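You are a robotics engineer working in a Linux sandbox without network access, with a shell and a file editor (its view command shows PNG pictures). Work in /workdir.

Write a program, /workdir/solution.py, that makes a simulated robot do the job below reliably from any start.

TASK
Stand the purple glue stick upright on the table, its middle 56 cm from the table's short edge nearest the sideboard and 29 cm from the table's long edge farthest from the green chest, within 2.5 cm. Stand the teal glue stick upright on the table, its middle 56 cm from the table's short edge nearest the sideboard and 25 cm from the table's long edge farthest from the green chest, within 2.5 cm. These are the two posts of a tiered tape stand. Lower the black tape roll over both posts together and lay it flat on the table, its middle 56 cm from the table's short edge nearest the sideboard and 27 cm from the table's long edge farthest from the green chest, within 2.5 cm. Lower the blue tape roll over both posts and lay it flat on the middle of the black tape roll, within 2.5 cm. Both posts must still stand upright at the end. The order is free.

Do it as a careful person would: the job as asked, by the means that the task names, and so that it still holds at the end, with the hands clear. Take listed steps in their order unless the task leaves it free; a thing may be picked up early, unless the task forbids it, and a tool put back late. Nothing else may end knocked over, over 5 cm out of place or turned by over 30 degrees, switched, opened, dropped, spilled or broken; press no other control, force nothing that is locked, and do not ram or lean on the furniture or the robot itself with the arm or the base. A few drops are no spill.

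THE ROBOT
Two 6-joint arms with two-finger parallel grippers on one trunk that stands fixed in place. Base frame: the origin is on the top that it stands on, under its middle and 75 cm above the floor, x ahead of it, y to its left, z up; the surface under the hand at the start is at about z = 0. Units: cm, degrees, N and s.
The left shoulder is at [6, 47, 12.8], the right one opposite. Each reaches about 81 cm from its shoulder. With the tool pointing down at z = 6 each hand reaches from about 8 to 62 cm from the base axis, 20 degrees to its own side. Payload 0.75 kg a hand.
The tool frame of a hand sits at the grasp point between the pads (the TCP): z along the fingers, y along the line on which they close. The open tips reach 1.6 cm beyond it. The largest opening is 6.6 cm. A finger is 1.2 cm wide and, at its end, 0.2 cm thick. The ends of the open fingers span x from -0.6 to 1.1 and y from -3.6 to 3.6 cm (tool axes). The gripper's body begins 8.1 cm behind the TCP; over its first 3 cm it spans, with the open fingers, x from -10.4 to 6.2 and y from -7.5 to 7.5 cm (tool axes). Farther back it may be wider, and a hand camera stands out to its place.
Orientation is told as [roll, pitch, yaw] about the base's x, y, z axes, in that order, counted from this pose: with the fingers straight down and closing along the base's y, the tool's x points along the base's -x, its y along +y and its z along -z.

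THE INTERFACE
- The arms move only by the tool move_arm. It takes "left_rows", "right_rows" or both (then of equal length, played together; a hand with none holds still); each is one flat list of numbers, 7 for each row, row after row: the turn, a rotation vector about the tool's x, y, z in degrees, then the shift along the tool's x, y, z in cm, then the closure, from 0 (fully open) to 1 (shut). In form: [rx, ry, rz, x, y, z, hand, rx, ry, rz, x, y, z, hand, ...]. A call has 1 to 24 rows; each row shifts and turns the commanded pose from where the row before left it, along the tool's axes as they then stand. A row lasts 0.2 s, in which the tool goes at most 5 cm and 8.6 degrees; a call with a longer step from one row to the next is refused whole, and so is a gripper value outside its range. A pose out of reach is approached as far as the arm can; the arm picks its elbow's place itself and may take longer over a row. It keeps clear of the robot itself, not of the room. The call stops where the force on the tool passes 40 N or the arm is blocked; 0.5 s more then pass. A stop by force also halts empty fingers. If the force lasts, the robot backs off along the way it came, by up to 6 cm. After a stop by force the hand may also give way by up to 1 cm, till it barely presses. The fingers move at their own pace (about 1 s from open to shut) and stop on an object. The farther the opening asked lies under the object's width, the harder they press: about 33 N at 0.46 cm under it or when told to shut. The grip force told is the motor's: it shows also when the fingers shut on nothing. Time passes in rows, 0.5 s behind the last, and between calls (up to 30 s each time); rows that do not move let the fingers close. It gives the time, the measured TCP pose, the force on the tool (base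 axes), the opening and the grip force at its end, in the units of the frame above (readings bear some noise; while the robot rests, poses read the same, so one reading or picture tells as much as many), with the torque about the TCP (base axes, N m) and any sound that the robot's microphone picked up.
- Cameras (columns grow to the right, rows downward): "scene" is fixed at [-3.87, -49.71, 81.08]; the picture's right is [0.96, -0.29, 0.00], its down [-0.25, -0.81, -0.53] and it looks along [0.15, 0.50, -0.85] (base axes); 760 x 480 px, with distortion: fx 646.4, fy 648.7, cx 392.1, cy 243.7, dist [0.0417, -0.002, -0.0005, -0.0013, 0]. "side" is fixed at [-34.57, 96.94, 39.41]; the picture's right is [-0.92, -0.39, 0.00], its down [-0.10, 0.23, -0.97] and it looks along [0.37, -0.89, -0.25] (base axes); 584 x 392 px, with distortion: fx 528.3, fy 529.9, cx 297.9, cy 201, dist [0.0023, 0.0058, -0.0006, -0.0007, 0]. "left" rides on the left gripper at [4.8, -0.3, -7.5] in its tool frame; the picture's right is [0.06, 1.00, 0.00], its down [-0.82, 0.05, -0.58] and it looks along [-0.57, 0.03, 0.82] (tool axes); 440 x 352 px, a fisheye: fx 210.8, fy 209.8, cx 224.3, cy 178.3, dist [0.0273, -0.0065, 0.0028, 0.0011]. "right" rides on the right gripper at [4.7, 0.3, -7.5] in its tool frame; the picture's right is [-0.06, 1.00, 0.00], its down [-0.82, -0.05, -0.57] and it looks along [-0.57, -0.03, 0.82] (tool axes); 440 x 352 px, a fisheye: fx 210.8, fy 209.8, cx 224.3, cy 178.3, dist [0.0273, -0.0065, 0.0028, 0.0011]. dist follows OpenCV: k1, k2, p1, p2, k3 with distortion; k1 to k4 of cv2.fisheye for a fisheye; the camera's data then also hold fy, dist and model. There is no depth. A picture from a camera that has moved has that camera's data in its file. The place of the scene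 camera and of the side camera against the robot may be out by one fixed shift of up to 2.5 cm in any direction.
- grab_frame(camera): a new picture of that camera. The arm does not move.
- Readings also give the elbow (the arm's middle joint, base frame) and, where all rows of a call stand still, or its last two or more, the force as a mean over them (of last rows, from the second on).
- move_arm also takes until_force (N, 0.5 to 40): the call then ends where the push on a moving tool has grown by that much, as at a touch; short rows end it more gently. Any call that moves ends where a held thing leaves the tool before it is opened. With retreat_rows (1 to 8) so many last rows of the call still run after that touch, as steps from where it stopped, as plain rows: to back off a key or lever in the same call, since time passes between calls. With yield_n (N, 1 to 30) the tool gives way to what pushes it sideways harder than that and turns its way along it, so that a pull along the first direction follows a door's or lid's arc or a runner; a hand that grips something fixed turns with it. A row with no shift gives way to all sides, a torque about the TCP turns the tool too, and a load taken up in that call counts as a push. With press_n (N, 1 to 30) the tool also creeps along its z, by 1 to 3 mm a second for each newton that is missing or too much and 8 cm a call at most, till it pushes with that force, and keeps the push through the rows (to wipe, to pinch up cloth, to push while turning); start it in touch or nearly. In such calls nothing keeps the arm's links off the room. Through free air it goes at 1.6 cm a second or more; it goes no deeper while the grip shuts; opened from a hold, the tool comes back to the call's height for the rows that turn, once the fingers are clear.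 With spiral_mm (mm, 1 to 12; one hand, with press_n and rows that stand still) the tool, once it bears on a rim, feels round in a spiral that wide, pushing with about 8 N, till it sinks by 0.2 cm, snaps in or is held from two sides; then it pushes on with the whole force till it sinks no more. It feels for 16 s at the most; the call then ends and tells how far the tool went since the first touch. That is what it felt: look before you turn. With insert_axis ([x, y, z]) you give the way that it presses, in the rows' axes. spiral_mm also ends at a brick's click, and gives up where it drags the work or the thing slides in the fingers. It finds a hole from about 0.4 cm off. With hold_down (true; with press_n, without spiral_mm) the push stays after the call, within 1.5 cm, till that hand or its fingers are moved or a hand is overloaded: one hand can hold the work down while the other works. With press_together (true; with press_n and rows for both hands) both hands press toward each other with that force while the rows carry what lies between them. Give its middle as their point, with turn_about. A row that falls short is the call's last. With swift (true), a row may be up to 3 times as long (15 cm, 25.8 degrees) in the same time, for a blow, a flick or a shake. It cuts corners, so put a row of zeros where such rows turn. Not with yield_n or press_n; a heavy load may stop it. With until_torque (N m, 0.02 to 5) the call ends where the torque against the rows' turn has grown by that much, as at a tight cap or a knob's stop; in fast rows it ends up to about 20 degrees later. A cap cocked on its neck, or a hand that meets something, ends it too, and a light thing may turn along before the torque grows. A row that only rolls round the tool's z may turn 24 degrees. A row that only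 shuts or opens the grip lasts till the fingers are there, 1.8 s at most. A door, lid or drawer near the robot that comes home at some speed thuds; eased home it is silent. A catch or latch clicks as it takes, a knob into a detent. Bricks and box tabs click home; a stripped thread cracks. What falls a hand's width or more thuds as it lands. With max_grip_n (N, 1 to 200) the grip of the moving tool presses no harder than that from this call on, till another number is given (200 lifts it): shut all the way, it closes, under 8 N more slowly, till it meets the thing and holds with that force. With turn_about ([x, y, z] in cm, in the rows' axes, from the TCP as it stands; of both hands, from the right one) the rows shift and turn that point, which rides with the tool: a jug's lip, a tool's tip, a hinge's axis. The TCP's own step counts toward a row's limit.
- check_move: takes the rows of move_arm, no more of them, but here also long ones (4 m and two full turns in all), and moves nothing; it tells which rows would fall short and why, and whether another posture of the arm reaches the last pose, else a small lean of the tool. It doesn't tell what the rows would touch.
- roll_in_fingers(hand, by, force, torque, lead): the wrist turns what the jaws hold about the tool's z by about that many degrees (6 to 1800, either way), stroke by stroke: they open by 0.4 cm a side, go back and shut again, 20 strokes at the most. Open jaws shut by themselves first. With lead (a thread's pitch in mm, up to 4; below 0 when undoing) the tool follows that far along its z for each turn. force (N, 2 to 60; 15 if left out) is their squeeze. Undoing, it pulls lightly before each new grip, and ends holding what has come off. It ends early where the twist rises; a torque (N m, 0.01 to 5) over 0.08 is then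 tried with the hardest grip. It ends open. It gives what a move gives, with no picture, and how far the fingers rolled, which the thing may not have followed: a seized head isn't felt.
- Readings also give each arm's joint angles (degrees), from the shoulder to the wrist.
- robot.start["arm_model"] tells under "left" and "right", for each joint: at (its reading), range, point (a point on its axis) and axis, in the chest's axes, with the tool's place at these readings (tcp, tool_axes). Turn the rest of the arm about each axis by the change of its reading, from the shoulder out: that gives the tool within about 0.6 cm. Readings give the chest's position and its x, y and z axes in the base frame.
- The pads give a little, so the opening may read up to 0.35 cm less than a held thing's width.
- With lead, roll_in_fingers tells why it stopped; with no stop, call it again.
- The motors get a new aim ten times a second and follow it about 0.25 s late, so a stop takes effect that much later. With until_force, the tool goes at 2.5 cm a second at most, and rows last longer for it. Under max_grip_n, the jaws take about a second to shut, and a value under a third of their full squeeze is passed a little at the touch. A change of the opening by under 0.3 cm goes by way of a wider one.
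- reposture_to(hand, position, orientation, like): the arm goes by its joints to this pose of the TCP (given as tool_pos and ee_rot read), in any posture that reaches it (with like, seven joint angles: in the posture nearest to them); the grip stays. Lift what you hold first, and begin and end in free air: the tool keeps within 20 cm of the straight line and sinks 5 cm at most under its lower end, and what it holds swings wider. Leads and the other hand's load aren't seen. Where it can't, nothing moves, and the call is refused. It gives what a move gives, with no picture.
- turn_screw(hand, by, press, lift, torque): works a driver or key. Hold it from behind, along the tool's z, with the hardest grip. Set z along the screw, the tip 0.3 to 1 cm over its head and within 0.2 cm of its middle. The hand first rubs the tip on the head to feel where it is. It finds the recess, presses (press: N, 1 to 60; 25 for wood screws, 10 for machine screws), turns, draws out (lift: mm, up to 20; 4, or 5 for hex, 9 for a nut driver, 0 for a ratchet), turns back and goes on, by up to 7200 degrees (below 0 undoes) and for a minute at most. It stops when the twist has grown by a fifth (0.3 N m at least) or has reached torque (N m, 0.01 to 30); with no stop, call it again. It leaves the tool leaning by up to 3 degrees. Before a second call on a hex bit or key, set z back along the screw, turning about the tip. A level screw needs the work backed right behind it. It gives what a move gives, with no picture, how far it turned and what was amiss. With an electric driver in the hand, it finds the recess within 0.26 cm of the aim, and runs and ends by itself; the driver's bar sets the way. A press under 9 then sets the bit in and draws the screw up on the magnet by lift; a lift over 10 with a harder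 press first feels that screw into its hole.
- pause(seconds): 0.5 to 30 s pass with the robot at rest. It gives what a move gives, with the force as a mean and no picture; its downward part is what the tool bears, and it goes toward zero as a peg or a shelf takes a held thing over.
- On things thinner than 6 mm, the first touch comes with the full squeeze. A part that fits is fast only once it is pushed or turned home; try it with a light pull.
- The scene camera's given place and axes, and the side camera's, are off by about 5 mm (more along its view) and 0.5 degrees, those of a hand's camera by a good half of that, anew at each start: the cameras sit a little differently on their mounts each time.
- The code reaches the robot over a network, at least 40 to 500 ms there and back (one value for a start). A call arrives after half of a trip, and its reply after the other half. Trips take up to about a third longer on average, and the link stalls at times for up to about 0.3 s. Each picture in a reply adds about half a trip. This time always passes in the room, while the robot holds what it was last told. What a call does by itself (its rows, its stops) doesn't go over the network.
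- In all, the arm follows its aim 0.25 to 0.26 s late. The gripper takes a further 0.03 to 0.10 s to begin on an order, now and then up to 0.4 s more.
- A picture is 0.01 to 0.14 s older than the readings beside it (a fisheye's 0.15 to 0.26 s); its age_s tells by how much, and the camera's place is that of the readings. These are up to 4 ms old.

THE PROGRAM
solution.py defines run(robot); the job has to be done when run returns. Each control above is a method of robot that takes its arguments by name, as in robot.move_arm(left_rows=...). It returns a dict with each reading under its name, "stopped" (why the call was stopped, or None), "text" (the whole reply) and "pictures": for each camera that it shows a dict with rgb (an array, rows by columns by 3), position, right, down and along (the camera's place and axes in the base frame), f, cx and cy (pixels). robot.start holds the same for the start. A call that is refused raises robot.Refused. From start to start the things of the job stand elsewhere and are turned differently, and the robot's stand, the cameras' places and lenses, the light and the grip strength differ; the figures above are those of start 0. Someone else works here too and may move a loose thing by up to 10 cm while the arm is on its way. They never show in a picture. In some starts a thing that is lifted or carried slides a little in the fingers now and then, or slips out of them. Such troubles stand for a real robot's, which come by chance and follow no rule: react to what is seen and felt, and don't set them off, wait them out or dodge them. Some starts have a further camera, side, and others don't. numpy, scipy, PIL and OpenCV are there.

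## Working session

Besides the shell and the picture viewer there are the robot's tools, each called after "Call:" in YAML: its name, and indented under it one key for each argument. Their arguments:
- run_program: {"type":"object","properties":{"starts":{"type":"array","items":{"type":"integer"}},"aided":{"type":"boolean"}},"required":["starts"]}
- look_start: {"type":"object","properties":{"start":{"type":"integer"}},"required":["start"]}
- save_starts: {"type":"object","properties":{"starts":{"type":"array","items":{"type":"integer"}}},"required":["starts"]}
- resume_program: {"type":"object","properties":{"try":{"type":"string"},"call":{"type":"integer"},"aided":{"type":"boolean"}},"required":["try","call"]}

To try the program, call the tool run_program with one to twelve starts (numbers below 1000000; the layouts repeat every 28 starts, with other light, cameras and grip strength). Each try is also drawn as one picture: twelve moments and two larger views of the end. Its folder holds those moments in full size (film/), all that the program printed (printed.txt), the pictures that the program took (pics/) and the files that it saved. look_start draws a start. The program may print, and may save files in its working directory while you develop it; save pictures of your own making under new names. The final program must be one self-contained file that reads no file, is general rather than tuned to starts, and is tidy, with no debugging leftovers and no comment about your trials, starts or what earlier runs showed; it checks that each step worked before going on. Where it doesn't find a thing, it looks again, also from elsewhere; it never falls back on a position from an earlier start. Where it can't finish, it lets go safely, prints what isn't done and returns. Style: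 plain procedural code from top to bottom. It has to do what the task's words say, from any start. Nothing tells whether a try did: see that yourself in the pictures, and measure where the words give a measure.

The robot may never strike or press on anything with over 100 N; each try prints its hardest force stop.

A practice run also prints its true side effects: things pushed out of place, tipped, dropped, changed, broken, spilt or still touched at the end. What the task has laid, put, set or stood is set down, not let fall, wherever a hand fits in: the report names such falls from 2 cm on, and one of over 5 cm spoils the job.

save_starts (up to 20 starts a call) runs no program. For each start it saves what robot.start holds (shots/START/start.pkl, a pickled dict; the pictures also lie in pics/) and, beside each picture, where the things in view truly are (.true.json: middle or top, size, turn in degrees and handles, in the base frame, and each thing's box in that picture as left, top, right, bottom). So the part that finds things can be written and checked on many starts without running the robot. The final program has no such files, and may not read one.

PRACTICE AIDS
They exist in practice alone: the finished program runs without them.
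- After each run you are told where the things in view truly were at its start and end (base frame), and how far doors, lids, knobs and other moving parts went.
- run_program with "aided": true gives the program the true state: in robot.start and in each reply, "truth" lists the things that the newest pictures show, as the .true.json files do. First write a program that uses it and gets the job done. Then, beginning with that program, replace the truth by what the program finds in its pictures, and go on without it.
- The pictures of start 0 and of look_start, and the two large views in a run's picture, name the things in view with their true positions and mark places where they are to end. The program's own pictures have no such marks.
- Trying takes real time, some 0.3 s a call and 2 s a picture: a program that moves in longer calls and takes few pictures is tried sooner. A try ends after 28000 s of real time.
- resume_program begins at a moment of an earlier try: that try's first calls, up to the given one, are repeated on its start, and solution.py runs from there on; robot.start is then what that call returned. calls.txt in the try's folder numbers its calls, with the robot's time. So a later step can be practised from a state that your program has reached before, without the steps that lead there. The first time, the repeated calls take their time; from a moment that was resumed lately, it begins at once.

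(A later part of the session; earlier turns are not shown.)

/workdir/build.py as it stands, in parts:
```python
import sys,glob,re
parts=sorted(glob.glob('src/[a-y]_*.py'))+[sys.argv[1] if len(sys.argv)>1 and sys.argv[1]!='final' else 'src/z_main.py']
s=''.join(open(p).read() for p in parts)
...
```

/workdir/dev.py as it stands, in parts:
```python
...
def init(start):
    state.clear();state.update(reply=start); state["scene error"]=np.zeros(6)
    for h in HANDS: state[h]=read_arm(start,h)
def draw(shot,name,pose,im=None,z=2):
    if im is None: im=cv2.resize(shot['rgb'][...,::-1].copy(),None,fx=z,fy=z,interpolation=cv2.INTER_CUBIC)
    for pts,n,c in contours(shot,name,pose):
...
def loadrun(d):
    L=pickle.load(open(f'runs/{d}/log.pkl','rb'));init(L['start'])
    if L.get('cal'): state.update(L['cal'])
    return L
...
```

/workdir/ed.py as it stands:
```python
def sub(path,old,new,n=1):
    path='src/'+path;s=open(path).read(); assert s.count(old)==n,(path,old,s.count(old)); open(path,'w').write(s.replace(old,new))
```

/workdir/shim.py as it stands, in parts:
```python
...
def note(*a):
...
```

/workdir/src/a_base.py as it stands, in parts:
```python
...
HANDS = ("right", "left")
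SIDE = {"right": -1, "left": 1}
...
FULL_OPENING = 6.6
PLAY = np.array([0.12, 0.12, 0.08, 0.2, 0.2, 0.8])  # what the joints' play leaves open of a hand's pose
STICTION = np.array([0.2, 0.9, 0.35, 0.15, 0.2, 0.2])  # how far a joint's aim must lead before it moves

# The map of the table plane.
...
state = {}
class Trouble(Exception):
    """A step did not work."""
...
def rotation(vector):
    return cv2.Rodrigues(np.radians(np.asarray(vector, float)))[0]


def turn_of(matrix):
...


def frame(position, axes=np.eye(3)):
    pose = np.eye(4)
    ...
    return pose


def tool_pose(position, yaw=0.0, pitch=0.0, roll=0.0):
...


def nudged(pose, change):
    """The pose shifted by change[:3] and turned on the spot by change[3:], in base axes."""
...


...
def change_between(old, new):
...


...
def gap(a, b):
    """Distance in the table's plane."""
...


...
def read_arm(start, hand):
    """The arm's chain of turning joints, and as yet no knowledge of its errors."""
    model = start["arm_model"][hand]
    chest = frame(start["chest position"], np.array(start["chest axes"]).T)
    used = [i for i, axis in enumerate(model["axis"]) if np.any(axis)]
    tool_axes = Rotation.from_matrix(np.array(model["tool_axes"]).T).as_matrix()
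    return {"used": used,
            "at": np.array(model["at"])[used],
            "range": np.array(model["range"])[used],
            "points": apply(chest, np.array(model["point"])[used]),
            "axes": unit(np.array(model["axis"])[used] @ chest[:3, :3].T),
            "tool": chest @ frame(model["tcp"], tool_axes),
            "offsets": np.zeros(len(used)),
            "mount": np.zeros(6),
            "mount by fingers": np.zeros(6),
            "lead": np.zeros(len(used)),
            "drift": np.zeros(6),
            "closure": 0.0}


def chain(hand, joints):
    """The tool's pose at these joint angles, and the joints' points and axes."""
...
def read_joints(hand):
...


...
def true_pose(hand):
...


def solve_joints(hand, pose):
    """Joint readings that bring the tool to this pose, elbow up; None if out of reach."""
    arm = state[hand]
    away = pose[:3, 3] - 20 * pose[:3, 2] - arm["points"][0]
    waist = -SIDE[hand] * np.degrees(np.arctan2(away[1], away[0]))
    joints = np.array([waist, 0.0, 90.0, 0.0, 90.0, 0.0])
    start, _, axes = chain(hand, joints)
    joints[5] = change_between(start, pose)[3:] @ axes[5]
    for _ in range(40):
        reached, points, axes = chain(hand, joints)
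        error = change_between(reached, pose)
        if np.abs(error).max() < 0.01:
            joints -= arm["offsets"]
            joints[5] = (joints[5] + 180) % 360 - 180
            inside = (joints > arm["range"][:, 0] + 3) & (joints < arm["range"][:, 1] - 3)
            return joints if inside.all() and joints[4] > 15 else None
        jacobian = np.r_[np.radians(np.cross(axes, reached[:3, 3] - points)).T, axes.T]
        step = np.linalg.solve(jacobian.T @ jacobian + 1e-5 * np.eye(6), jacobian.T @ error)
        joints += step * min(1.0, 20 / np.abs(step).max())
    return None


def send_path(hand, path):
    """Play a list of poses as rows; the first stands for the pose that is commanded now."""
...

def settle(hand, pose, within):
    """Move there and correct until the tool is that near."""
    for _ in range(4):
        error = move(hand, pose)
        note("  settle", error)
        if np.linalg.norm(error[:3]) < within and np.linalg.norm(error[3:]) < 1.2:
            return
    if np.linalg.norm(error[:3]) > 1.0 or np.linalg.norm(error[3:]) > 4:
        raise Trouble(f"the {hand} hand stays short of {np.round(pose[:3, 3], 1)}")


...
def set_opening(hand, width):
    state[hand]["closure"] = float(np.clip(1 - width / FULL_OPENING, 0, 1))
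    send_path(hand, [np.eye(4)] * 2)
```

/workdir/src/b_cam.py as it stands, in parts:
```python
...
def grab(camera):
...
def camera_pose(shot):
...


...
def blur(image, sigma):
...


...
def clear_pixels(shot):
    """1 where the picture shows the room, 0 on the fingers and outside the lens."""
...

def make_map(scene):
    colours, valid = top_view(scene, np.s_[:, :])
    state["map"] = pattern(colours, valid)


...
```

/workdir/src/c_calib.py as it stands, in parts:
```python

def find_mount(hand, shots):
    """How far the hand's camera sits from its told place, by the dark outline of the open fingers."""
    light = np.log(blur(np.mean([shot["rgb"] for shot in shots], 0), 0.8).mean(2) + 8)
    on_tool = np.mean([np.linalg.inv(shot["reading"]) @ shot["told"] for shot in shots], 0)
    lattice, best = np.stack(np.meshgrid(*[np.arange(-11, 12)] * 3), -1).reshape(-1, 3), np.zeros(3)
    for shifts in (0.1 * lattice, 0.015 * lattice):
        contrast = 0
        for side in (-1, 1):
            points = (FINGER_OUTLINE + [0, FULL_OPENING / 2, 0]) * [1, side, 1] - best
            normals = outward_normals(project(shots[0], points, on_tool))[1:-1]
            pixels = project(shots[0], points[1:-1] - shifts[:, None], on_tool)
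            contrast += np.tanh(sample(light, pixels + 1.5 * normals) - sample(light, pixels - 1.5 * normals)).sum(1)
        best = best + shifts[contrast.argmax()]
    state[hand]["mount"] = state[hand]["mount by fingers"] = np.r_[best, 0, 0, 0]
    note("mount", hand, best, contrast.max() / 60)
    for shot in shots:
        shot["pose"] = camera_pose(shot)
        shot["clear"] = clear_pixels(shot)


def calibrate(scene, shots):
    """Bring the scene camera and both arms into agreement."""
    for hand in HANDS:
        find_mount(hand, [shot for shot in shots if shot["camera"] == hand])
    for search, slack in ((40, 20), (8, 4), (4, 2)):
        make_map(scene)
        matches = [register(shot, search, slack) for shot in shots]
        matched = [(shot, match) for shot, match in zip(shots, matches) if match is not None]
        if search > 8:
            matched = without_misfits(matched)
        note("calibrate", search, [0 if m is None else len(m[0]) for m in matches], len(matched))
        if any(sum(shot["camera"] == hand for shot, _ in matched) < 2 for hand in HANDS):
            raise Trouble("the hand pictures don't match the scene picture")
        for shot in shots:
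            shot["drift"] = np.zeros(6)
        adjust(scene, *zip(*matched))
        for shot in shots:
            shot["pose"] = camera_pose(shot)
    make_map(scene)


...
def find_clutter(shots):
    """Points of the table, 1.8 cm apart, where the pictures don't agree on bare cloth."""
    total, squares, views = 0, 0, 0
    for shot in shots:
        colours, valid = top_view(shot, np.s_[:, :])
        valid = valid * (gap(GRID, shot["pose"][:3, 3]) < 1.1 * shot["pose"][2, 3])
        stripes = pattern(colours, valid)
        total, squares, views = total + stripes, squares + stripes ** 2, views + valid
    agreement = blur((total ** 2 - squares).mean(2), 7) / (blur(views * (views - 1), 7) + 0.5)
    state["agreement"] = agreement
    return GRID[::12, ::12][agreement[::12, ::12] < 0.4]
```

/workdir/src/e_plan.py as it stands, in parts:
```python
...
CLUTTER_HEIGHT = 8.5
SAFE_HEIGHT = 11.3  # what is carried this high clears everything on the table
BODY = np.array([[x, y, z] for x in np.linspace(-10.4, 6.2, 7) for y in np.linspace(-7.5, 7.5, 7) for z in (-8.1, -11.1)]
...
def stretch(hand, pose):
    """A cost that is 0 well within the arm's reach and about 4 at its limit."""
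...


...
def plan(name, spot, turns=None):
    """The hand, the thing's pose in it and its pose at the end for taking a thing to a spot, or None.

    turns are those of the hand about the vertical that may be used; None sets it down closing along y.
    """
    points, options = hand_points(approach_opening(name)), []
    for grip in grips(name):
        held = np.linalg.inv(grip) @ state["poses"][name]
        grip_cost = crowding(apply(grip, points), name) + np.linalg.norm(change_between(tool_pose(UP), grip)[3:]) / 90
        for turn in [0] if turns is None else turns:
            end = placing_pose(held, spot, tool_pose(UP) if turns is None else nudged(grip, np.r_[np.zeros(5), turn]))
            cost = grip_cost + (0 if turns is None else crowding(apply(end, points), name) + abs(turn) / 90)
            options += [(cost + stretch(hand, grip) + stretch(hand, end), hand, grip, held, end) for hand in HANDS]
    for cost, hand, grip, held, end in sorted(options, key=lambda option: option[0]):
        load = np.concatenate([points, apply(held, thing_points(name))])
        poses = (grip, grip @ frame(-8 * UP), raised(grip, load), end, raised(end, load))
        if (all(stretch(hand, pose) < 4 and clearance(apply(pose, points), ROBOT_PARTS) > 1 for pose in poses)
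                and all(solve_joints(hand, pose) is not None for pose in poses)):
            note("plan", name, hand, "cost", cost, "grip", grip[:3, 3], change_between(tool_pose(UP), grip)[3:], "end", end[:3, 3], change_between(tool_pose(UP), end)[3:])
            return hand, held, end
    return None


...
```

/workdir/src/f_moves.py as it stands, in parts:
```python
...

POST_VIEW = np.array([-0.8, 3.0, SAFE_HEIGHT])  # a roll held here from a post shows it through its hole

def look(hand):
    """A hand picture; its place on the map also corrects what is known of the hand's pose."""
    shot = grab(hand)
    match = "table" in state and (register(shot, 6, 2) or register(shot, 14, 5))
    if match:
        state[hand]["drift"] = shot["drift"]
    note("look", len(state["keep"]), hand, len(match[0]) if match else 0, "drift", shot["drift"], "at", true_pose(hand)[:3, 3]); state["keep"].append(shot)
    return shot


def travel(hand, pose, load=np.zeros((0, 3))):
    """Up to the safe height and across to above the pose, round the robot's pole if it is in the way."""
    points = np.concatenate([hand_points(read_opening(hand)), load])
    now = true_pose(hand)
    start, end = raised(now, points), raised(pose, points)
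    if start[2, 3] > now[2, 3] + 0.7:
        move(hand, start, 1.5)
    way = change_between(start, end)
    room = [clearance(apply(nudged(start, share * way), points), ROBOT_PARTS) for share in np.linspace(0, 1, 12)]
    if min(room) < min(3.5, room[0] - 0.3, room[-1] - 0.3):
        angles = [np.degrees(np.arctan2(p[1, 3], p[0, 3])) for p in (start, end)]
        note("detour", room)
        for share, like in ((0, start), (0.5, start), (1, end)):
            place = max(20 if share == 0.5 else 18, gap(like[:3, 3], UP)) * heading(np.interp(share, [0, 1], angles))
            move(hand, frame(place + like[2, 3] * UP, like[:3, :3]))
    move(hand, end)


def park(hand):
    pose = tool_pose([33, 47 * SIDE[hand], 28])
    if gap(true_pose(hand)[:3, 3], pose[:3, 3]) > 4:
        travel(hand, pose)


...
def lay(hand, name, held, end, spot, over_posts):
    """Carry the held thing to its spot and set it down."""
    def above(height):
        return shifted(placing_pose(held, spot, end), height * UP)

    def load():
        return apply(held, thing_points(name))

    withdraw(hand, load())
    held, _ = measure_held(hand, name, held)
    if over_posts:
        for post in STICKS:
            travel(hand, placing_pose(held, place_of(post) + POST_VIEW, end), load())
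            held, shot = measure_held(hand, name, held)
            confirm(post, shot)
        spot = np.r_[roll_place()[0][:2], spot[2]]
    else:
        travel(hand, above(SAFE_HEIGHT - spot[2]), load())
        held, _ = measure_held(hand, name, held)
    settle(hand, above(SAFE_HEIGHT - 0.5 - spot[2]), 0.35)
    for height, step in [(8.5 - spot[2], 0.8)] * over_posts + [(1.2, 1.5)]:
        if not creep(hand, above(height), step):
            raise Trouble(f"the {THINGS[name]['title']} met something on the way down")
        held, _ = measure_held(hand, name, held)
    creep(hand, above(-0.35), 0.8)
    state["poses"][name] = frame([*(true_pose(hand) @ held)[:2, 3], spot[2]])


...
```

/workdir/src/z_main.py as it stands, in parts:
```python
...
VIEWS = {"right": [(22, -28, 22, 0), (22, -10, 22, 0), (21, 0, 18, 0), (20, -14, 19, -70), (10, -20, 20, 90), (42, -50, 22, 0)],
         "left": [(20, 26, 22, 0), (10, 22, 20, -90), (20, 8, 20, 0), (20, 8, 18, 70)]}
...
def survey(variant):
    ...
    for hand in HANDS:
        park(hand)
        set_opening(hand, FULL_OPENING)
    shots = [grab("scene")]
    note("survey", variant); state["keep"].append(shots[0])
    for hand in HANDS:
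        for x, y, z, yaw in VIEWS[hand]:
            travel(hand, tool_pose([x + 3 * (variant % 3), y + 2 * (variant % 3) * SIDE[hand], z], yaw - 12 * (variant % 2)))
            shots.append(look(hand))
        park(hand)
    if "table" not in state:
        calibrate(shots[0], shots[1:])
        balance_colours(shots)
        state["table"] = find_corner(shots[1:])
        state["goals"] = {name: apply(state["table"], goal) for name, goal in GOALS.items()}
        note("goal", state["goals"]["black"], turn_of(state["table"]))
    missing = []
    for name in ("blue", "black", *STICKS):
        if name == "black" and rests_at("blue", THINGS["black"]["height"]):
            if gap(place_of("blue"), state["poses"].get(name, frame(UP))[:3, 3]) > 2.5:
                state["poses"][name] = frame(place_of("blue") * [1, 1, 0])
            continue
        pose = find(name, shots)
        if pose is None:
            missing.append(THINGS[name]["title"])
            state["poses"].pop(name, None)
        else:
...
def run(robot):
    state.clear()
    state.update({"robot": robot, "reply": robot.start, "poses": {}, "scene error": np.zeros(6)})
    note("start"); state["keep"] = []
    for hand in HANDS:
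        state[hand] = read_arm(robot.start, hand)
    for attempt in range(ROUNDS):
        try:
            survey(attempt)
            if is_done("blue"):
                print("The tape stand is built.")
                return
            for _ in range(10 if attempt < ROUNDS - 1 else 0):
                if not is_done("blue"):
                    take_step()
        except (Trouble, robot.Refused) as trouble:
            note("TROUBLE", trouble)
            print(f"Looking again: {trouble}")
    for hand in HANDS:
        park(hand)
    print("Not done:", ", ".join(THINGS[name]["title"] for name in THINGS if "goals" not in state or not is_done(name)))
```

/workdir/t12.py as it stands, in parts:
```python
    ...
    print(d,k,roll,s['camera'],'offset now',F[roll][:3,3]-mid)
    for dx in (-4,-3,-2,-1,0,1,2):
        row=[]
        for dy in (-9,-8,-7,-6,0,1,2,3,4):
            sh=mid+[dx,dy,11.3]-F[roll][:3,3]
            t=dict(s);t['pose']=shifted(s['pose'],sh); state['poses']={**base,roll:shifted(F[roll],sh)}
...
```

View /workdir/tmp/a.png

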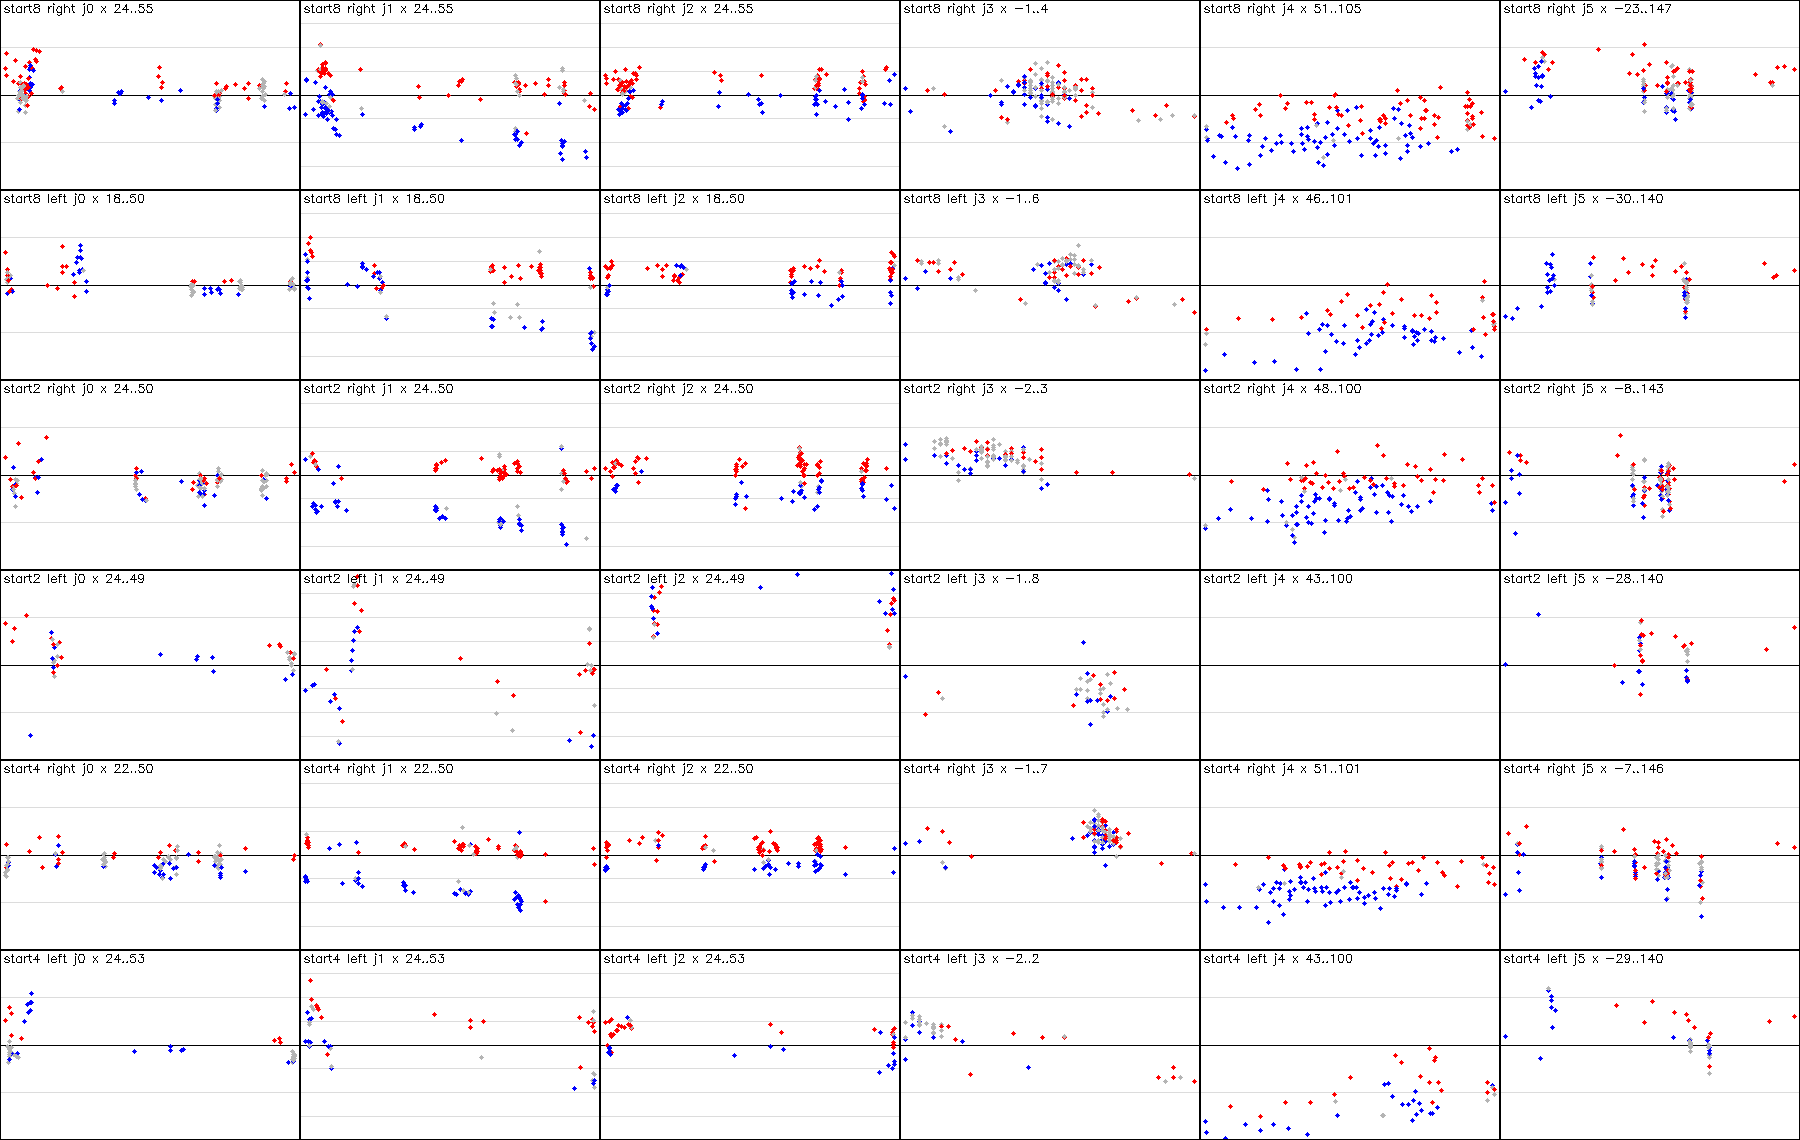

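```bash
cd /workdir && cp -r src tmp/src_v1 && python3 - <<'E'
from ed import sub
s=open('src/a_base.py').read()
a=s.index('def solve_joints'); b=s.index('def settle')
s=s[:a]+'''def joints_near(hand, pose, joints):
    """Joint angles near these that bring the tool to the pose, or None."""
    for _ in range(40):
        reached, points, axes = chain(hand, joints)
        error = change_between(reached, pose)
        if np.abs(error).max() < 0.01:
            return joints
        jacobian = np.r_[np.radians(np.cross(axes, reached[:3, 3] - points)).T, axes.T]
        step = np.linalg.solve(jacobian.T @ jacobian + 1e-5 * np.eye(6), jacobian.T @ error)
        joints = joints + step * min(1.0, 20 / np.abs(step).max())
    return None


def solve_joints(hand, pose):
    """Joint readings that truly bring the tool to this pose, elbow up; None if out of reach."""
    arm = state[hand]
    away = pose[:3, 3] - 20 * pose[:3, 2] - arm["points"][0]
    guess = np.array([-SIDE[hand] * np.degrees(np.arctan2(away[1], away[0])), 0.0, 90.0, 0.0, 90.0, 0.0])
    start, _, axes = chain(hand, guess)
    guess[5] = change_between(start, pose)[3:] @ axes[5]
    joints = joints_near(hand, pose, guess)
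    if joints is None:
        return None
    joints = joints - arm["offsets"]
    joints[5] = (joints[5] + 180) % 360 - 180
    inside = (joints > arm["range"][:, 0] + 3) & (joints < arm["range"][:, 1] - 3)
    return joints if inside.all() and joints[4] > 15 else None


def send(hand, commands):
    """Play these joint commands as rows of tool steps, split where a step is too long."""
    arm, rows = state[hand], []
    for old, new in zip([arm["command"], *commands], commands):
        whole = change_between(chain(hand, old)[0], chain(hand, new)[0])
        parts = int(max(np.linalg.norm(whole[:3]) // 4.5, np.linalg.norm(whole[3:]) // 7.8)) + 1
        points = np.linspace(old, new, parts + 1)
        for before, after in zip(points, points[1:]):
            step = np.linalg.inv(chain(hand, before)[0]) @ chain(hand, after)[0]
            rows.append(([*turn_of(step), *step[:3, 3], arm["closure"]], after))
    for first in range(0, len(rows), 24):
        batch = rows[first:first + 24]
        state["reply"] = state["robot"].move_arm(**{hand + "_rows": [float(v) for row, _ in batch for v in row]})
        arm["command"] = batch[-1][1]
        if state["reply"]["stopped"]:
            arm["command"] = read_joints(hand)
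            raise Trouble(state["reply"]["stopped"].split(";")[0])


def dead_band(hand, joints):
    """How far a joint's command must turn back before the joint follows; the shoulder's grows with its lever."""
    points = chain(hand, joints)[1]
    return np.array([0.35, 0.85 + 0.026 * gap(points[4], points[1]), 0.85, 0.25, 0.45, 0.4])


def move(hand, pose, pace=3.0):
    """One straight move toward a true pose, pace cm a row; gives the error that remains.

    Against the friction, each joint's command leads it by as much as it last had to.
    """
    arm = state[hand]
    joints, goal = read_joints(hand), solve_joints(hand, nudged(pose, -arm["drift"]))
    if goal is None:
        raise Trouble(f"the {hand} hand can't reach {np.round(pose[:3, 3], 1)}")
    start, end = chain(hand, joints)[0][:3, 3], chain(hand, goal)[0][:3, 3]
    count = int(max(1, np.ceil(np.linalg.norm(end - start) / pace), np.ceil(np.abs(goal - joints).max() / (2 * pace + 1))))
    lead, anchor, direction, commands = arm["command"] - joints, joints, np.zeros(6), []
    for share in np.arange(1, count + 1) / count:
        guess = joints + share * (goal - joints)
        aim = joints_near(hand, frame(start + share * (end - start), chain(hand, guess)[0][:3, :3]), guess)
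        aim = guess if aim is None else aim
        moving = np.abs(aim - anchor) > 0.3
        direction, anchor = np.where(moving, np.sign(aim - anchor), direction), np.where(moving, aim, anchor)
        commands.append(aim + np.where(direction, arm["forward lead"] - dead_band(hand, aim) * (direction < 0), lead))
    send(hand, commands)
    lead, band = arm["command"] - read_joints(hand), dead_band(hand, goal)
    arm["forward lead"] = np.where(direction, lead + band * (direction < 0), np.clip(arm["forward lead"], lead, lead + band))
    return change_between(pose, true_pose(hand))


'''+s[b:]
open('src/a_base.py','w').write(s)
sub('a_base.py','STICTION = np.array([0.2, 0.9, 0.35, 0.15, 0.2, 0.2])  # how far a joint\'s aim must lead before it moves\n','')
sub('a_base.py','''            "lead": np.zeros(len(used)),
''','''            "command": np.array(start[hand + "_joint angles"])[used],
            "forward lead": np.full(len(used), 0.3),
''')
sub('a_base.py','send_path(hand, [np.eye(4)] * 2)','send(hand, [state[hand]["command"]])')
sub('e_plan.py','SAFE_HEIGHT = 11.3','SAFE_HEIGHT = 12.0')
sub('e_plan.py','stretch(hand, pose) < 4 and','stretch(hand, pose) < 3.6 and')
sub('f_moves.py','[-0.8, 3.0, SAFE_HEIGHT]','[-0.8, 1.6, SAFE_HEIGHT]')
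sub('f_moves.py','''    move(hand, end)
''','''    error = move(hand, end)
    note("  travel", error, "length", np.linalg.norm(way[:3]), "stretch", stretch(hand, end))
''')
sub('f_moves.py','pose = tool_pose([33, 47 * SIDE[hand], 28])','pose = tool_pose([44, 47 * SIDE[hand], 22])')
sub('f_moves.py','settle(hand, above(SAFE_HEIGHT - 0.5 - spot[2]), 0.35)','settle(hand, above(SAFE_HEIGHT - 0.5 - spot[2]), 0.35)')
E
sed -i 's/sh=mid+\[dx,dy,11.3\]/sh=mid+[dx,dy,12]/; s/for dy in (-9,-8,-7,-6,0,1,2,3,4)/for dy in (0,0.4,1,2)/; s/for dx in (-4,-3,-2,-1,0,1,2)/for dx in (-3.5,-3,-2.5,-2,0,0.5,1,1.5)/' t12.py; python3 t12.py | paste - - - - - - - - - | sed 's/\t/ |/g; s/offset now[^|]*//'
```

```text
008_start9 62 black right | -3  0/26  0/30  0/39  2/52 | -3  1/29  2/33  3/42  6/60 | -2  4/36  4/41  8/44 14/51 | -2 10/32 14/35 16/40 19/44 |  0 24/16 28/16 35/19 53/22 |  0 32/ 9 39/11 41/13 51/16 |  1 33/ 0 35/ 4 39/ 7 45/11 |  1 29/ 0 32/ 0 36/ 0 41/ 0
008_start9 139 blue left | -3  0/40  0/42  0/45  2/50 | -3  0/47  1/49  3/52  5/60 | -2  3/56  5/60  8/60 12/60 | -2 10/60 11/60 14/60 17/60 |  0 36/39 41/41 43/44 53/44 |  0 46/33 51/34 53/34 60/30 |  1 54/26 54/27 58/27 60/25 |  1 58/20 60/20 60/21 60/20
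008_start14 55 blue left | -3  0/29  0/31  0/31  0/34 | -3  0/35  0/36  0/38  0/41 | -2  0/42  0/43  0/45  2/50 | -2  1/50  2/51  2/55  5/60 |  0 27/43 28/47 32/54 41/60 |  0 35/37 38/40 42/43 48/34 |  1 46/30 51/31 52/30 60/29 |  1 60/24 60/24 60/25 60/24
008_start0 47 black right | -3  0/44  0/45  1/49  3/52 | -3  2/46  3/54  4/58  5/60 | -2  6/46  8/52 11/60 14/60 | -2 12/42 15/46 17/51 20/60 |  0 38/23 45/27 51/31 54/30 |  0 41/20 46/21 54/25 60/24 |  1 40/14 43/17 51/19 60/19 |  1 37/ 6 42/11 47/12 60/13
008_start14 46 black right | -3  1/50  2/52  4/57  7/60 | -3  5/60  6/60  9/60 13/60 | -2 12/51 13/59 15/60 20/60 | -2 18/45 20/48 23/57 27/60 |  0 53/24 53/27 53/32 56/31 |  0 47/20 55/22 57/26 60/24 |  1 44/14 50/16 57/19 60/20 |  1 41/ 7 45/11 50/12 60/12
```

```bash
cd /workdir && python3 - <<'E'
from ed import sub
sub('a_base.py','''    """The arm's chain of turning joints, and as yet no knowledge of its errors."""''','''    """The arm's chain of turning joints and what it is commanded to."""''')
sub('a_base.py','''            "offsets": np.zeros(len(used)),
            "mount": np.zeros(6),
            "mount by fingers": np.zeros(6),
''','')
sub('a_base.py','''            "drift": np.zeros(6),
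''','')
sub('b_cam.py','''def make_map(scene):''','''def without_arms(scenes):
    """One scene picture from several: each part comes from those that show colour there, not a grey arm."""
    pictures = np.array([scene["rgb"] for scene in scenes], np.float32)
    weights = np.array([blur(np.ptp(rgb, axis=2) / (rgb.max(2) + 20), 5) for rgb in pictures])[..., None] ** 6 + 1e-12
    return {**scenes[0], "rgb": (pictures * weights).sum(0) / weights.sum(0)}


def make_map(scene):''')
sub('c_calib.py','''

def find_mount(''','''

def forget_calibration():
    state.pop("table", None)
    state["scene error"] = np.zeros(6)
    for hand in HANDS:
        state[hand].update({error: np.zeros(6) for error in ("offsets", "mount", "drift")})


def find_mount(''')
sub('c_calib.py','''    for shot in shots:
        shot["pose"] = camera_pose(shot)
        shot["clear"] = clear_pixels(shot)
''','''    for shot in shots:
        shot["drift"] = np.zeros(6)
        shot["pose"] = camera_pose(shot)
        shot["clear"] = clear_pixels(shot)
''')
sub('c_calib.py','''    for hand in HANDS:
        find_mount(hand''','''    forget_calibration()
    scene["pose"] = camera_pose(scene)
    for hand in HANDS:
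        find_mount(hand''')
sub('c_calib.py','''        if any(sum(shot["camera"] == hand for shot, _ in matched) < 2 for hand in HANDS):''','''        well_matched = [shot["camera"] for shot, match in matched if search > 4 or len(match[0]) >= 30]
        if min(well_matched.count(hand) for hand in HANDS) < 2 or (search == 4 and len(well_matched) < 7):''')
sub('c_calib.py','''    state["agreement"] = agreement
''','')
sub('f_moves.py','''    if match:
        state[hand]["drift"] = shot["drift"]
''','''    state[hand]["drift"], shot["matched"] = shot["drift"], bool(match)
''')
sub('z_main.py','''    for hand in HANDS:
        park(hand)
        set_opening(hand, FULL_OPENING)
    shots = [grab("scene")]
    note("survey", variant); state["keep"].append(shots[0])
''','''    if "table" not in state:
        forget_calibration()
    scenes, shots = [grab("scene")], []
    for hand in HANDS:
        park(hand)
        set_opening(hand, FULL_OPENING)
    scenes.append(grab("scene"))
    note("survey", variant); state["keep"].append(scenes[1]); kept = len(state["keep"]) - 1
''')
sub('z_main.py','''            shots.append(look(hand))
        park(hand)
    if "table" not in state:
        calibrate(shots[0], shots[1:])
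''','''            shots.append(look(hand))
            if not shots[-1]["matched"] and yaw == 0:
                scenes.append(grab("scene"))
        park(hand)
    shots.insert(0, without_arms(scenes))
    note("scenes", len(scenes)); state["keep"][kept] = {**shots[0], "truth": scenes[1].get("truth"), "rgb": shots[0]["rgb"].astype(np.uint8)}
    if sum(shot["matched"] for shot in shots[1:]) < 6:
        calibrate(shots[0], shots[1:])
''')
sub('z_main.py',''', "poses": {}, "scene error": np.zeros(6)})''',''', "poses": {}})''')
s=open('dev.py').read()
s=s.replace("    for h in HANDS: state[h]=read_arm(start,h)\n","    for h in HANDS: state[h]=read_arm(start,h)\n    forget_calibration()\n");open('dev.py','w').write(s)
E
python3 build.py; cat > t18.py <<'E'
# dry run of move() against an ideal arm
from dev import *
exec(open('src/z_main.py').read())
L=loadrun('009_start8');init(L['start'])
class R:
    def move_arm(s,**k):
        (key,rows),=k.items();h=key[:-5];r=np.reshape(rows,(-1,7))
        assert len(r)<=24 and np.linalg.norm(r[:,:3],axis=1).max()<8.6 and np.linalg.norm(r[:,3:6],axis=1).max()<5,r
        for x in r: C[h]=C[h]@frame(x[3:6],rotation(x[:3])); J[h]=joints_near(h,C[h],J[h])
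        o=dict(state['reply']);j=np.zeros(7);j[state[h]['used']]=J[h];o[h+'_joint angles']=j;o[h+'_tool_pos']=C[h][:3,3];o[h+'_ee_rot']=Rotation.from_matrix(C[h][:3,:3]@np.diag([-1,1,-1])).as_euler('xyz',degrees=True);o['stopped']=None;print(len(r),end=' ');return o
C={h:chain(h,read_joints(h))[0] for h in HANDS};J={h:read_joints(h) for h in HANDS};state['robot']=R()
t0=time.time()
for h in HANDS:
    park(h)
    for x,y,z,yaw in VIEWS[h]: travel(h,tool_pose([x,y,z],yaw))
    park(h);set_opening(h,3)
print(time.time()-t0)
E
python3 t18.py | cut -c1-110
```

```text
14   travel [ 0.14 -0.03  0.09  0.    0.05  0.05] length 39.97857676306149 stretch 0.0
10   travel [-0.47 -0.33  0.19  0.5  -0.41 -0.05] length 29.195331365653168 stretch 0.0
7   travel [ 0.21  0.48 -0.62 -0.59  0.26 -0.  ] length 18.333787017216704 stretch 0.0
4   travel [-0. -0. -0.  0. -0. -0.] length 10.175264661471365 stretch 1.168695530973522
10   travel [ 0.04 -0.45  0.66  1.27 -0.54 -0.35] length 14.067189281205911 stretch 0.0
22   travel [-0.18 -0.1  -0.1  -0.66  0.1   0.75] length 11.481553924364718 stretch 0.0
15   travel [ 0.54 -0.26 -0.55  0.05  0.71 -0.75] length 43.9767995359621 stretch 0.0
1 10   travel [ 0.29  0.03  0.09  0.   -0.4  -0.05] length 27.55871187120327 stretch 0.0
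11   travel [-0.52  0.51  0.21 -0.17 -0.11  0.05] length 32.13497026355405 stretch 0.0
20   travel [ 0.05 -0.33 -0.67  1.04  0.17 -0.4 ] length 10.728037420693497 stretch 0.0
13   travel [ 0.29 -0.06  0.44 -0.38 -0.14  0.75] length 16.91665007179012 stretch 0.0
10   travel [-0.3   0.1  -0.44  0.38  0.13 -0.35] length 2.4613324227044737 stretch 0.0
21   travel [ 0.14  0.23  0.45  0.   -0.4  -0.05] length 46.082872192078824 stretch 0.0
1 0.7008893489837646
```

Call:
run_program:
  starts: [5,8,22,27]
  aided: true

```text
start 5: the program ran to its end; ended at 377 s after 273 calls; force stops 0; side effects: none; picture: runs/010_start5/film.png
truly, at the start (base frame, cm): glue stick middle [21.5, -9.3, 4.9], turned -59.0 degrees; work table top [32.6, 19.2, 0.0], turned 90.0 degrees; glue stick middle [27.9, 1.9, 4.9], turned -9.0 degrees; duct tape middle [5.7, -16.5, 2.4], turned 20.0 degrees; masking tape middle [7.4, 15.0, 1.3], turned 68.0 degrees; wooden stick middle [48.8, 7.1, 7.0], turned 158.0 degrees; ink pad middle [35.0, -19.0, 0.8], turned 90.0 degrees; fruit bread pack middle [46.9, 7.7, 3.0], turned -135.0 degrees; tub lid middle [32.0, 26.8, 7.4], turned 83.0 degrees; index card middle [41.0, -33.0, 0.1], turned 178.0 degrees; rubber stamp middle [37.0, -8.0, 3.9], turned 100.0 degrees; cake pack middle [46.1, 19.7, 3.1], turned 150.0 degrees; ice cream tub middle [32.0, 26.8, 3.8], turned 83.0 degrees; wooden bowl middle [54.0, 14.8, 3.1], turned 90.0 degrees; wafer pack middle [54.8, 13.0, 2.0], turned 155.0 degrees; packing box middle [26.0, -44.0, 2.5], turned 92.0 degrees
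truly, at the end (base frame, cm): glue stick middle [18.3, -1.8, 4.9], turned -44.0 degrees; work table top [32.6, 19.2, 0.0], turned 90.0 degrees; glue stick middle [15.2, -1.9, 4.9], turned -9.0 degrees; duct tape middle [16.9, -0.7, 2.4], turned 67.0 degrees; masking tape middle [16.9, -0.7, 6.1], turned 82.0 degrees; pressed-flat bag blank middle [50.4, 46.1, 1.2], its own corners [[60.0, 44.8, 1.7], [47.6, 55.3, 1.0], [40.9, 47.5, 0.5], [53.3, 36.9, 1.1]], 100% lying open; pressed-flat bag blank middle [52.6, 45.8, 1.5], its own corners [[61.8, 42.9, 1.9], [51.3, 55.4, 1.5], [43.5, 48.8, 0.9], [53.9, 36.3, 1.4]], 100% lying open; top blank of the fanned pile middle [54.8, 47.6, 1.9], its own corners [[62.2, 42.6, 2.1], [53.7, 54.8, 1.9], [54.2, 56.8, 2.0], [63.4, 43.4, 2.2]], 52% lying open; pressed-flat bag blank middle [55.2, 47.3, 1.8], its own corners [[64.2, 43.9, 2.0], [54.4, 56.9, 1.8], [46.2, 50.7, 1.3], [56.0, 37.7, 1.6]], 100% lying open; clear plastic bag middle [31.7, 46.4, 0.8], its own corners [[38.5, 36.3, 0.0], [40.5, 55.2, 0.0], [19.9, 55.8, 0.2], [18.2, 39.5, 0.2]], 100% lying open; plain paper slip middle [32.8, 46.6, 0.1], its own corners [[39.0, 39.8, 0.1], [41.1, 50.6, 0.1], [26.6, 53.4, 0.1], [24.5, 42.6, 0.1]], 100% lying open; plain paper slip middle [31.7, 46.8, 0.1], its own corners [[38.2, 40.3, 0.1], [39.8, 51.2, 0.1], [25.1, 53.3, 0.1], [23.6, 42.4, 0.1]], 100% lying open; plain paper slip middle [30.6, 47.0, 0.0], its own corners [[37.5, 40.9, 0.0], [38.4, 51.8, 0.1], [23.7, 53.1, 0.0], [22.7, 42.2, 0.0]], 100% lying open; index card middle [41.0, -33.0, 0.1], turned 178.0 degrees; kitchen scale middle [61.0, -44.0, 0.9], turned 94.0 degrees; pressed-flat bag blank middle [60.3, 49.4, 0.5], its own corners [[67.6, 55.6, 0.3], [51.5,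 53.3, 0.4], [53.0, 43.1, 0.4], [69.1, 45.4, 0.6]], 100% lying open
truly, parts that move: kitchen scale tare button slides from 0 (shut) to 2 (open) mm: -0 at the start, -0 to -0 on the way, -0 at the end; stapler arm turns from 0 (shut) to 9 (open) degrees: -0 at the start, -0 to -0 on the way, -0 at the end
Looking again: the blue tape roll isn't where it was
The tape stand is built.

start 8: the program ran to its end; ended at 564 s after 366 calls; force stops 0; side effects: none; picture: runs/010_start8/film.png
truly, at the start (base frame, cm): glue stick middle [28.5, -5.9, 4.9], turned -53.0 degrees; work table top [32.6, 19.2, 0.0], turned 90.0 degrees; glue stick middle [13.8, 8.8, 4.9], turned 154.0 degrees; duct tape middle [1.6, -19.9, 2.4], turned -166.0 degrees; masking tape middle [14.3, 28.2, 1.3], turned 53.0 degrees; tub lid middle [32.0, 26.8, 7.4], turned 83.0 degrees; rubber stamp middle [37.0, -8.0, 3.9], turned 100.0 degrees; cake pack middle [46.1, 19.7, 3.1], turned 150.0 degrees; ice cream tub middle [32.0, 26.8, 3.8], turned 83.0 degrees; ink pad middle [35.0, -19.0, 0.8], turned 90.0 degrees; wooden stick middle [48.8, 7.1, 7.0], turned 158.0 degrees; fruit bread pack middle [46.9, 7.7, 3.0], turned -135.0 degrees; drink sachet middle [55.9, 23.6, 4.8], turned 89.0 degrees; drink sachet middle [56.0, 23.8, 3.9], turned 86.0 degrees; wooden bowl middle [54.0, 14.8, 3.1], turned 90.0 degrees; drink sachet middle [56.1, 23.6, 3.1], turned 92.0 degrees
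truly, at the end (base frame, cm): glue stick middle [18.3, -1.7, 4.9], turned -53.0 degrees; work table top [32.6, 19.2, 0.0], turned 90.0 degrees; glue stick middle [15.3, -1.6, 4.9], turned 154.0 degrees; duct tape middle [17.0, -0.5, 2.4], turned -105.0 degrees; masking tape middle [16.9, -0.6, 6.1], turned 108.0 degrees; pressed-flat bag blank middle [50.5, 46.1, 1.2], its own corners [[60.0, 44.7, 1.7], [47.6, 55.3, 1.0], [40.9, 47.4, 0.5], [53.3, 36.9, 1.1]], 100% lying open; pressed-flat bag blank middle [52.6, 45.8, 1.5], its own corners [[61.8, 42.9, 1.9], [51.3, 55.4, 1.5], [43.5, 48.8, 0.9], [53.9, 36.3, 1.4]], 100% lying open; top blank of the fanned pile middle [54.8, 47.6, 1.9], its own corners [[62.3, 42.5, 2.1], [53.8, 54.8, 1.9], [54.2, 56.8, 2.0], [63.4, 43.3, 2.2]], 52% lying open; pressed-flat bag blank middle [55.2, 47.3, 1.8], its own corners [[64.3, 43.9, 2.0], [54.5, 56.9, 1.8], [46.2, 50.7, 1.3], [56.0, 37.7, 1.6]], 100% lying open; pressed-flat bag blank middle [55.4, 45.9, 1.6], its own corners [[64.6, 43.1, 1.8], [54.0, 55.4, 1.6], [46.2, 48.7, 1.0], [56.8, 36.3, 1.3]], 100% lying open; clear plastic bag middle [31.7, 46.4, 0.8], its own corners [[38.5, 36.2, 0.0], [40.5, 55.2, 0.0], [20.0, 55.7, 0.2], [18.3, 39.5, 0.2]], 100% lying open; plain paper slip middle [32.8, 46.6, 0.1], its own corners [[39.0, 39.8, 0.1], [41.1, 50.6, 0.1], [26.6, 53.4, 0.1], [24.5, 42.6, 0.1]], 100% lying open; pressed-flat bag blank middle [56.0, 46.5, 1.4], its own corners [[65.5, 44.7, 1.6], [53.6, 55.8, 1.4], [46.6, 48.3, 0.8], [58.4, 37.2, 1.2]], 100% lying open; plain paper slip middle [31.7, 46.8, 0.1], its own corners [[38.3, 40.3, 0.1], [39.8, 51.2, 0.1], [25.1, 53.3, 0.1], [23.6, 42.4, 0.1]], 100% lying open; plain paper slip middle [30.6, 47.0, 0.0], its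 own corners [[37.5, 40.9, 0.0], [38.4, 51.8, 0.1], [23.7, 53.1, 0.0], [22.7, 42.2, 0.0]], 100% lying open; pressed-flat bag blank middle [57.2, 45.8, 1.3], its own corners [[66.7, 44.1, 1.4], [54.8, 55.1, 1.4], [47.8, 47.6, 0.8], [59.7, 36.5, 1.0]], 100% lying open
truly, parts that move: kitchen scale tare button slides from 0 (shut) to 2 (open) mm: -0 at the start, -0 to -0 on the way, -0 at the end
Looking again: the black tape roll isn't where it was
Looking again: stopped in row 1 (left hand): the held thing left the tool
Looking again: stopped in row 2 (left hand): the held thing left the tool
The tape stand is built.

start 22: the program ran to its end; ended at 466 s after 317 calls; force stops 0; side effects: none; picture: runs/010_start22/film.png
truly, at the start (base frame, cm): glue stick middle [18.4, -19.4, 4.9], turned -92.0 degrees; work table top [32.6, 14.2, 0.0], turned 90.0 degrees; glue stick middle [30.0, -0.5, 4.9], turned 103.0 degrees; duct tape middle [11.7, -31.0, 2.4], turned -153.0 degrees; masking tape middle [9.7, 13.6, 1.3], turned 27.0 degrees; rubber stamp middle [37.0, -13.0, 3.9], turned 100.0 degrees; wooden stick middle [48.8, 2.1, 7.0], turned 158.0 degrees; fruit bread pack middle [46.9, 2.7, 3.0], turned -135.0 degrees; tub lid middle [32.0, 21.8, 7.4], turned 83.0 degrees; cake pack middle [46.1, 14.7, 3.1], turned 150.0 degrees; ice cream tub middle [32.0, 21.8, 3.8], turned 83.0 degrees; ink pad middle [35.0, -24.0, 0.8], turned 90.0 degrees; packing box middle [26.0, -49.0, 2.5], turned 92.0 degrees; index card middle [41.0, -38.0, 0.1], turned 178.0 degrees; wooden bowl middle [54.0, 9.8, 3.1], turned 90.0 degrees; wafer pack middle [54.8, 8.0, 2.0], turned 155.0 degrees
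truly, at the end (base frame, cm): glue stick middle [18.7, -6.9, 4.9], turned -99.0 degrees; work table top [32.6, 14.2, 0.0], turned 90.0 degrees; glue stick middle [15.8, -6.8, 4.9], turned 103.0 degrees; duct tape middle [17.1, -5.5, 2.4], turned -154.0 degrees; masking tape middle [17.3, -5.7, 6.1], turned 60.0 degrees; pressed-flat bag blank middle [50.4, 41.1, 1.2], its own corners [[60.0, 39.8, 1.7], [47.6, 50.3, 1.0], [40.9, 42.5, 0.5], [53.3, 31.9, 1.1]], 100% lying open; pressed-flat bag blank middle [52.6, 40.8, 1.5], its own corners [[61.8, 37.9, 1.9], [51.3, 50.4, 1.5], [43.5, 43.8, 0.9], [53.9, 31.3, 1.4]], 100% lying open; top blank of the fanned pile middle [54.8, 42.6, 1.9], its own corners [[62.2, 37.6, 2.1], [53.7, 49.8, 1.9], [54.2, 51.8, 2.0], [63.4, 38.4, 2.2]], 52% lying open; pressed-flat bag blank middle [55.2, 42.3, 1.8], its own corners [[64.2, 38.9, 2.0], [54.4, 51.9, 1.8], [46.2, 45.7, 1.3], [56.0, 32.7, 1.6]], 100% lying open; pressed-flat bag blank middle [55.4, 40.9, 1.6], its own corners [[64.6, 38.1, 1.8], [54.0, 50.4, 1.6], [46.2, 43.7, 1.0], [56.8, 31.4, 1.3]], 100% lying open; index card middle [41.0, -38.0, 0.1], turned 178.0 degrees; plain paper slip middle [32.8, 41.6, 0.1], its own corners [[39.0, 34.8, 0.1], [41.1, 45.6, 0.1], [26.6, 48.4, 0.1], [24.5, 37.6, 0.1]], 100% lying open; clear plastic bag middle [31.7, 41.4, 0.8], its own corners [[38.5, 31.3, 0.0], [40.5, 50.2, 0.0], [19.9, 50.8, 0.2], [18.2, 34.5, 0.2]], 100% lying open; pressed-flat bag blank middle [57.2, 40.9, 1.3], its own corners [[66.7, 39.1, 1.4], [54.7, 50.2, 1.4], [47.8, 42.6, 0.8], [59.7, 31.5, 1.0]], 100% lying open; plain paper slip middle [31.7, 41.8, 0.1], its own corners [[38.2, 35.3, 0.1], [39.8, 46.2, 0.1], [25.1, 48.3, 0.1], [23.6, 37.4, 0.1]], 100%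 lying open; plain paper slip middle [30.6, 42.0, 0.0], its own corners [[37.5, 35.9, 0.0], [38.4, 46.8, 0.1], [23.7, 48.1, 0.0], [22.7, 37.2, 0.0]], 100% lying open
truly, parts that move: kitchen scale tare button slides from 0 (shut) to 2 (open) mm: -0 at the start, -0 to -0 on the way, -0 at the end
Looking again: the blue tape roll isn't where it was
Looking again: stopped in row 3 (left hand): the held thing left the tool
The tape stand is built.

start 27: the program ran to its end; ended at 529 s after 404 calls; force stops 0; side effects: none; picture: runs/010_start27/film.png
truly, at the start (base frame, cm): glue stick middle [31.1, -8.9, 4.9], turned 129.0 degrees; work table top [32.6, 14.2, 0.0], turned 90.0 degrees; glue stick middle [20.9, 5.4, 4.9], turned 62.0 degrees; duct tape middle [13.0, -27.4, 2.4], turned 107.0 degrees; masking tape middle [5.3, 18.3, 1.3], turned -16.0 degrees; tub lid middle [32.0, 21.8, 7.4], turned 83.0 degrees; wooden stick middle [48.8, 2.1, 7.0], turned 158.0 degrees; fruit bread pack middle [46.9, 2.7, 3.0], turned -135.0 degrees; cake pack middle [46.1, 14.7, 3.1], turned 150.0 degrees; ice cream tub middle [32.0, 21.8, 3.8], turned 83.0 degrees; ink pad middle [35.0, -24.0, 0.8], turned 90.0 degrees; rubber stamp middle [37.0, -13.0, 3.9], turned 100.0 degrees; wooden bowl middle [54.0, 9.8, 3.1], turned 90.0 degrees; wafer pack middle [54.8, 8.0, 2.0], turned 155.0 degrees; index card middle [41.0, -38.0, 0.1], turned 178.0 degrees; drink sachet middle [55.9, 18.6, 4.8], turned 89.0 degrees
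truly, at the end (base frame, cm): glue stick middle [18.3, -6.8, 4.9], turned 129.0 degrees; work table top [32.6, 14.2, 0.0], turned 90.0 degrees; glue stick middle [15.3, -6.8, 4.9], turned 58.0 degrees; duct tape middle [17.0, -5.6, 2.4], turned 106.0 degrees; masking tape middle [16.9, -5.7, 6.1], turned -14.0 degrees; pressed-flat bag blank middle [50.4, 41.1, 1.2], its own corners [[60.0, 39.8, 1.7], [47.6, 50.3, 1.0], [40.9, 42.5, 0.5], [53.3, 31.9, 1.1]], 100% lying open; pressed-flat bag blank middle [52.6, 40.8, 1.5], its own corners [[61.8, 37.9, 1.9], [51.3, 50.4, 1.5], [43.5, 43.8, 0.9], [53.9, 31.3, 1.4]], 100% lying open; top blank of the fanned pile middle [54.8, 42.6, 1.9], its own corners [[62.2, 37.6, 2.1], [53.7, 49.8, 1.9], [54.2, 51.8, 2.0], [63.4, 38.4, 2.2]], 52% lying open; pressed-flat bag blank middle [55.2, 42.3, 1.8], its own corners [[64.2, 38.9, 2.0], [54.4, 51.9, 1.8], [46.2, 45.7, 1.3], [56.0, 32.7, 1.6]], 100% lying open; index card middle [41.0, -38.0, 0.1], turned 178.0 degrees; pressed-flat bag blank middle [55.4, 40.9, 1.6], its own corners [[64.6, 38.1, 1.8], [54.0, 50.4, 1.6], [46.2, 43.7, 1.0], [56.8, 31.4, 1.3]], 100% lying open; plain paper slip middle [32.8, 41.6, 0.1], its own corners [[39.0, 34.8, 0.1], [41.1, 45.6, 0.1], [26.6, 48.4, 0.1], [24.5, 37.6, 0.1]], 100% lying open; clear plastic bag middle [31.7, 41.4, 0.8], its own corners [[38.5, 31.3, 0.0], [40.5, 50.2, 0.0], [19.9, 50.8, 0.2], [18.2, 34.5, 0.2]], 100% lying open; plain paper slip middle [31.7, 41.8, 0.1], its own corners [[38.2, 35.3, 0.1], [39.8, 46.2, 0.1], [25.1, 48.3, 0.1], [23.6, 37.4, 0.1]], 100% lying open; pressed-flat bag blank middle [57.2, 40.9, 1.3], its own corners [[66.7, 39.1, 1.4], [54.7, 50.2, 1.4], [47.8, 42.6, 0.8], [59.7, 31.5, 1.0]], 100%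 lying open; plain paper slip middle [30.6, 42.0, 0.0], its own corners [[37.5, 35.9, 0.0], [38.4, 46.8, 0.1], [23.7, 48.1, 0.0], [22.7, 37.2, 0.0]], 100% lying open
truly, parts that move: kitchen scale tare button slides from 0 (shut) to 2 (open) mm: -0 at the start, -0 to -0 on the way, -0 at the end
Looking again: the purple glue stick isn't where it was
Looking again: stopped in row 2 (right hand): the held thing left the tool
The tape stand is built.
```

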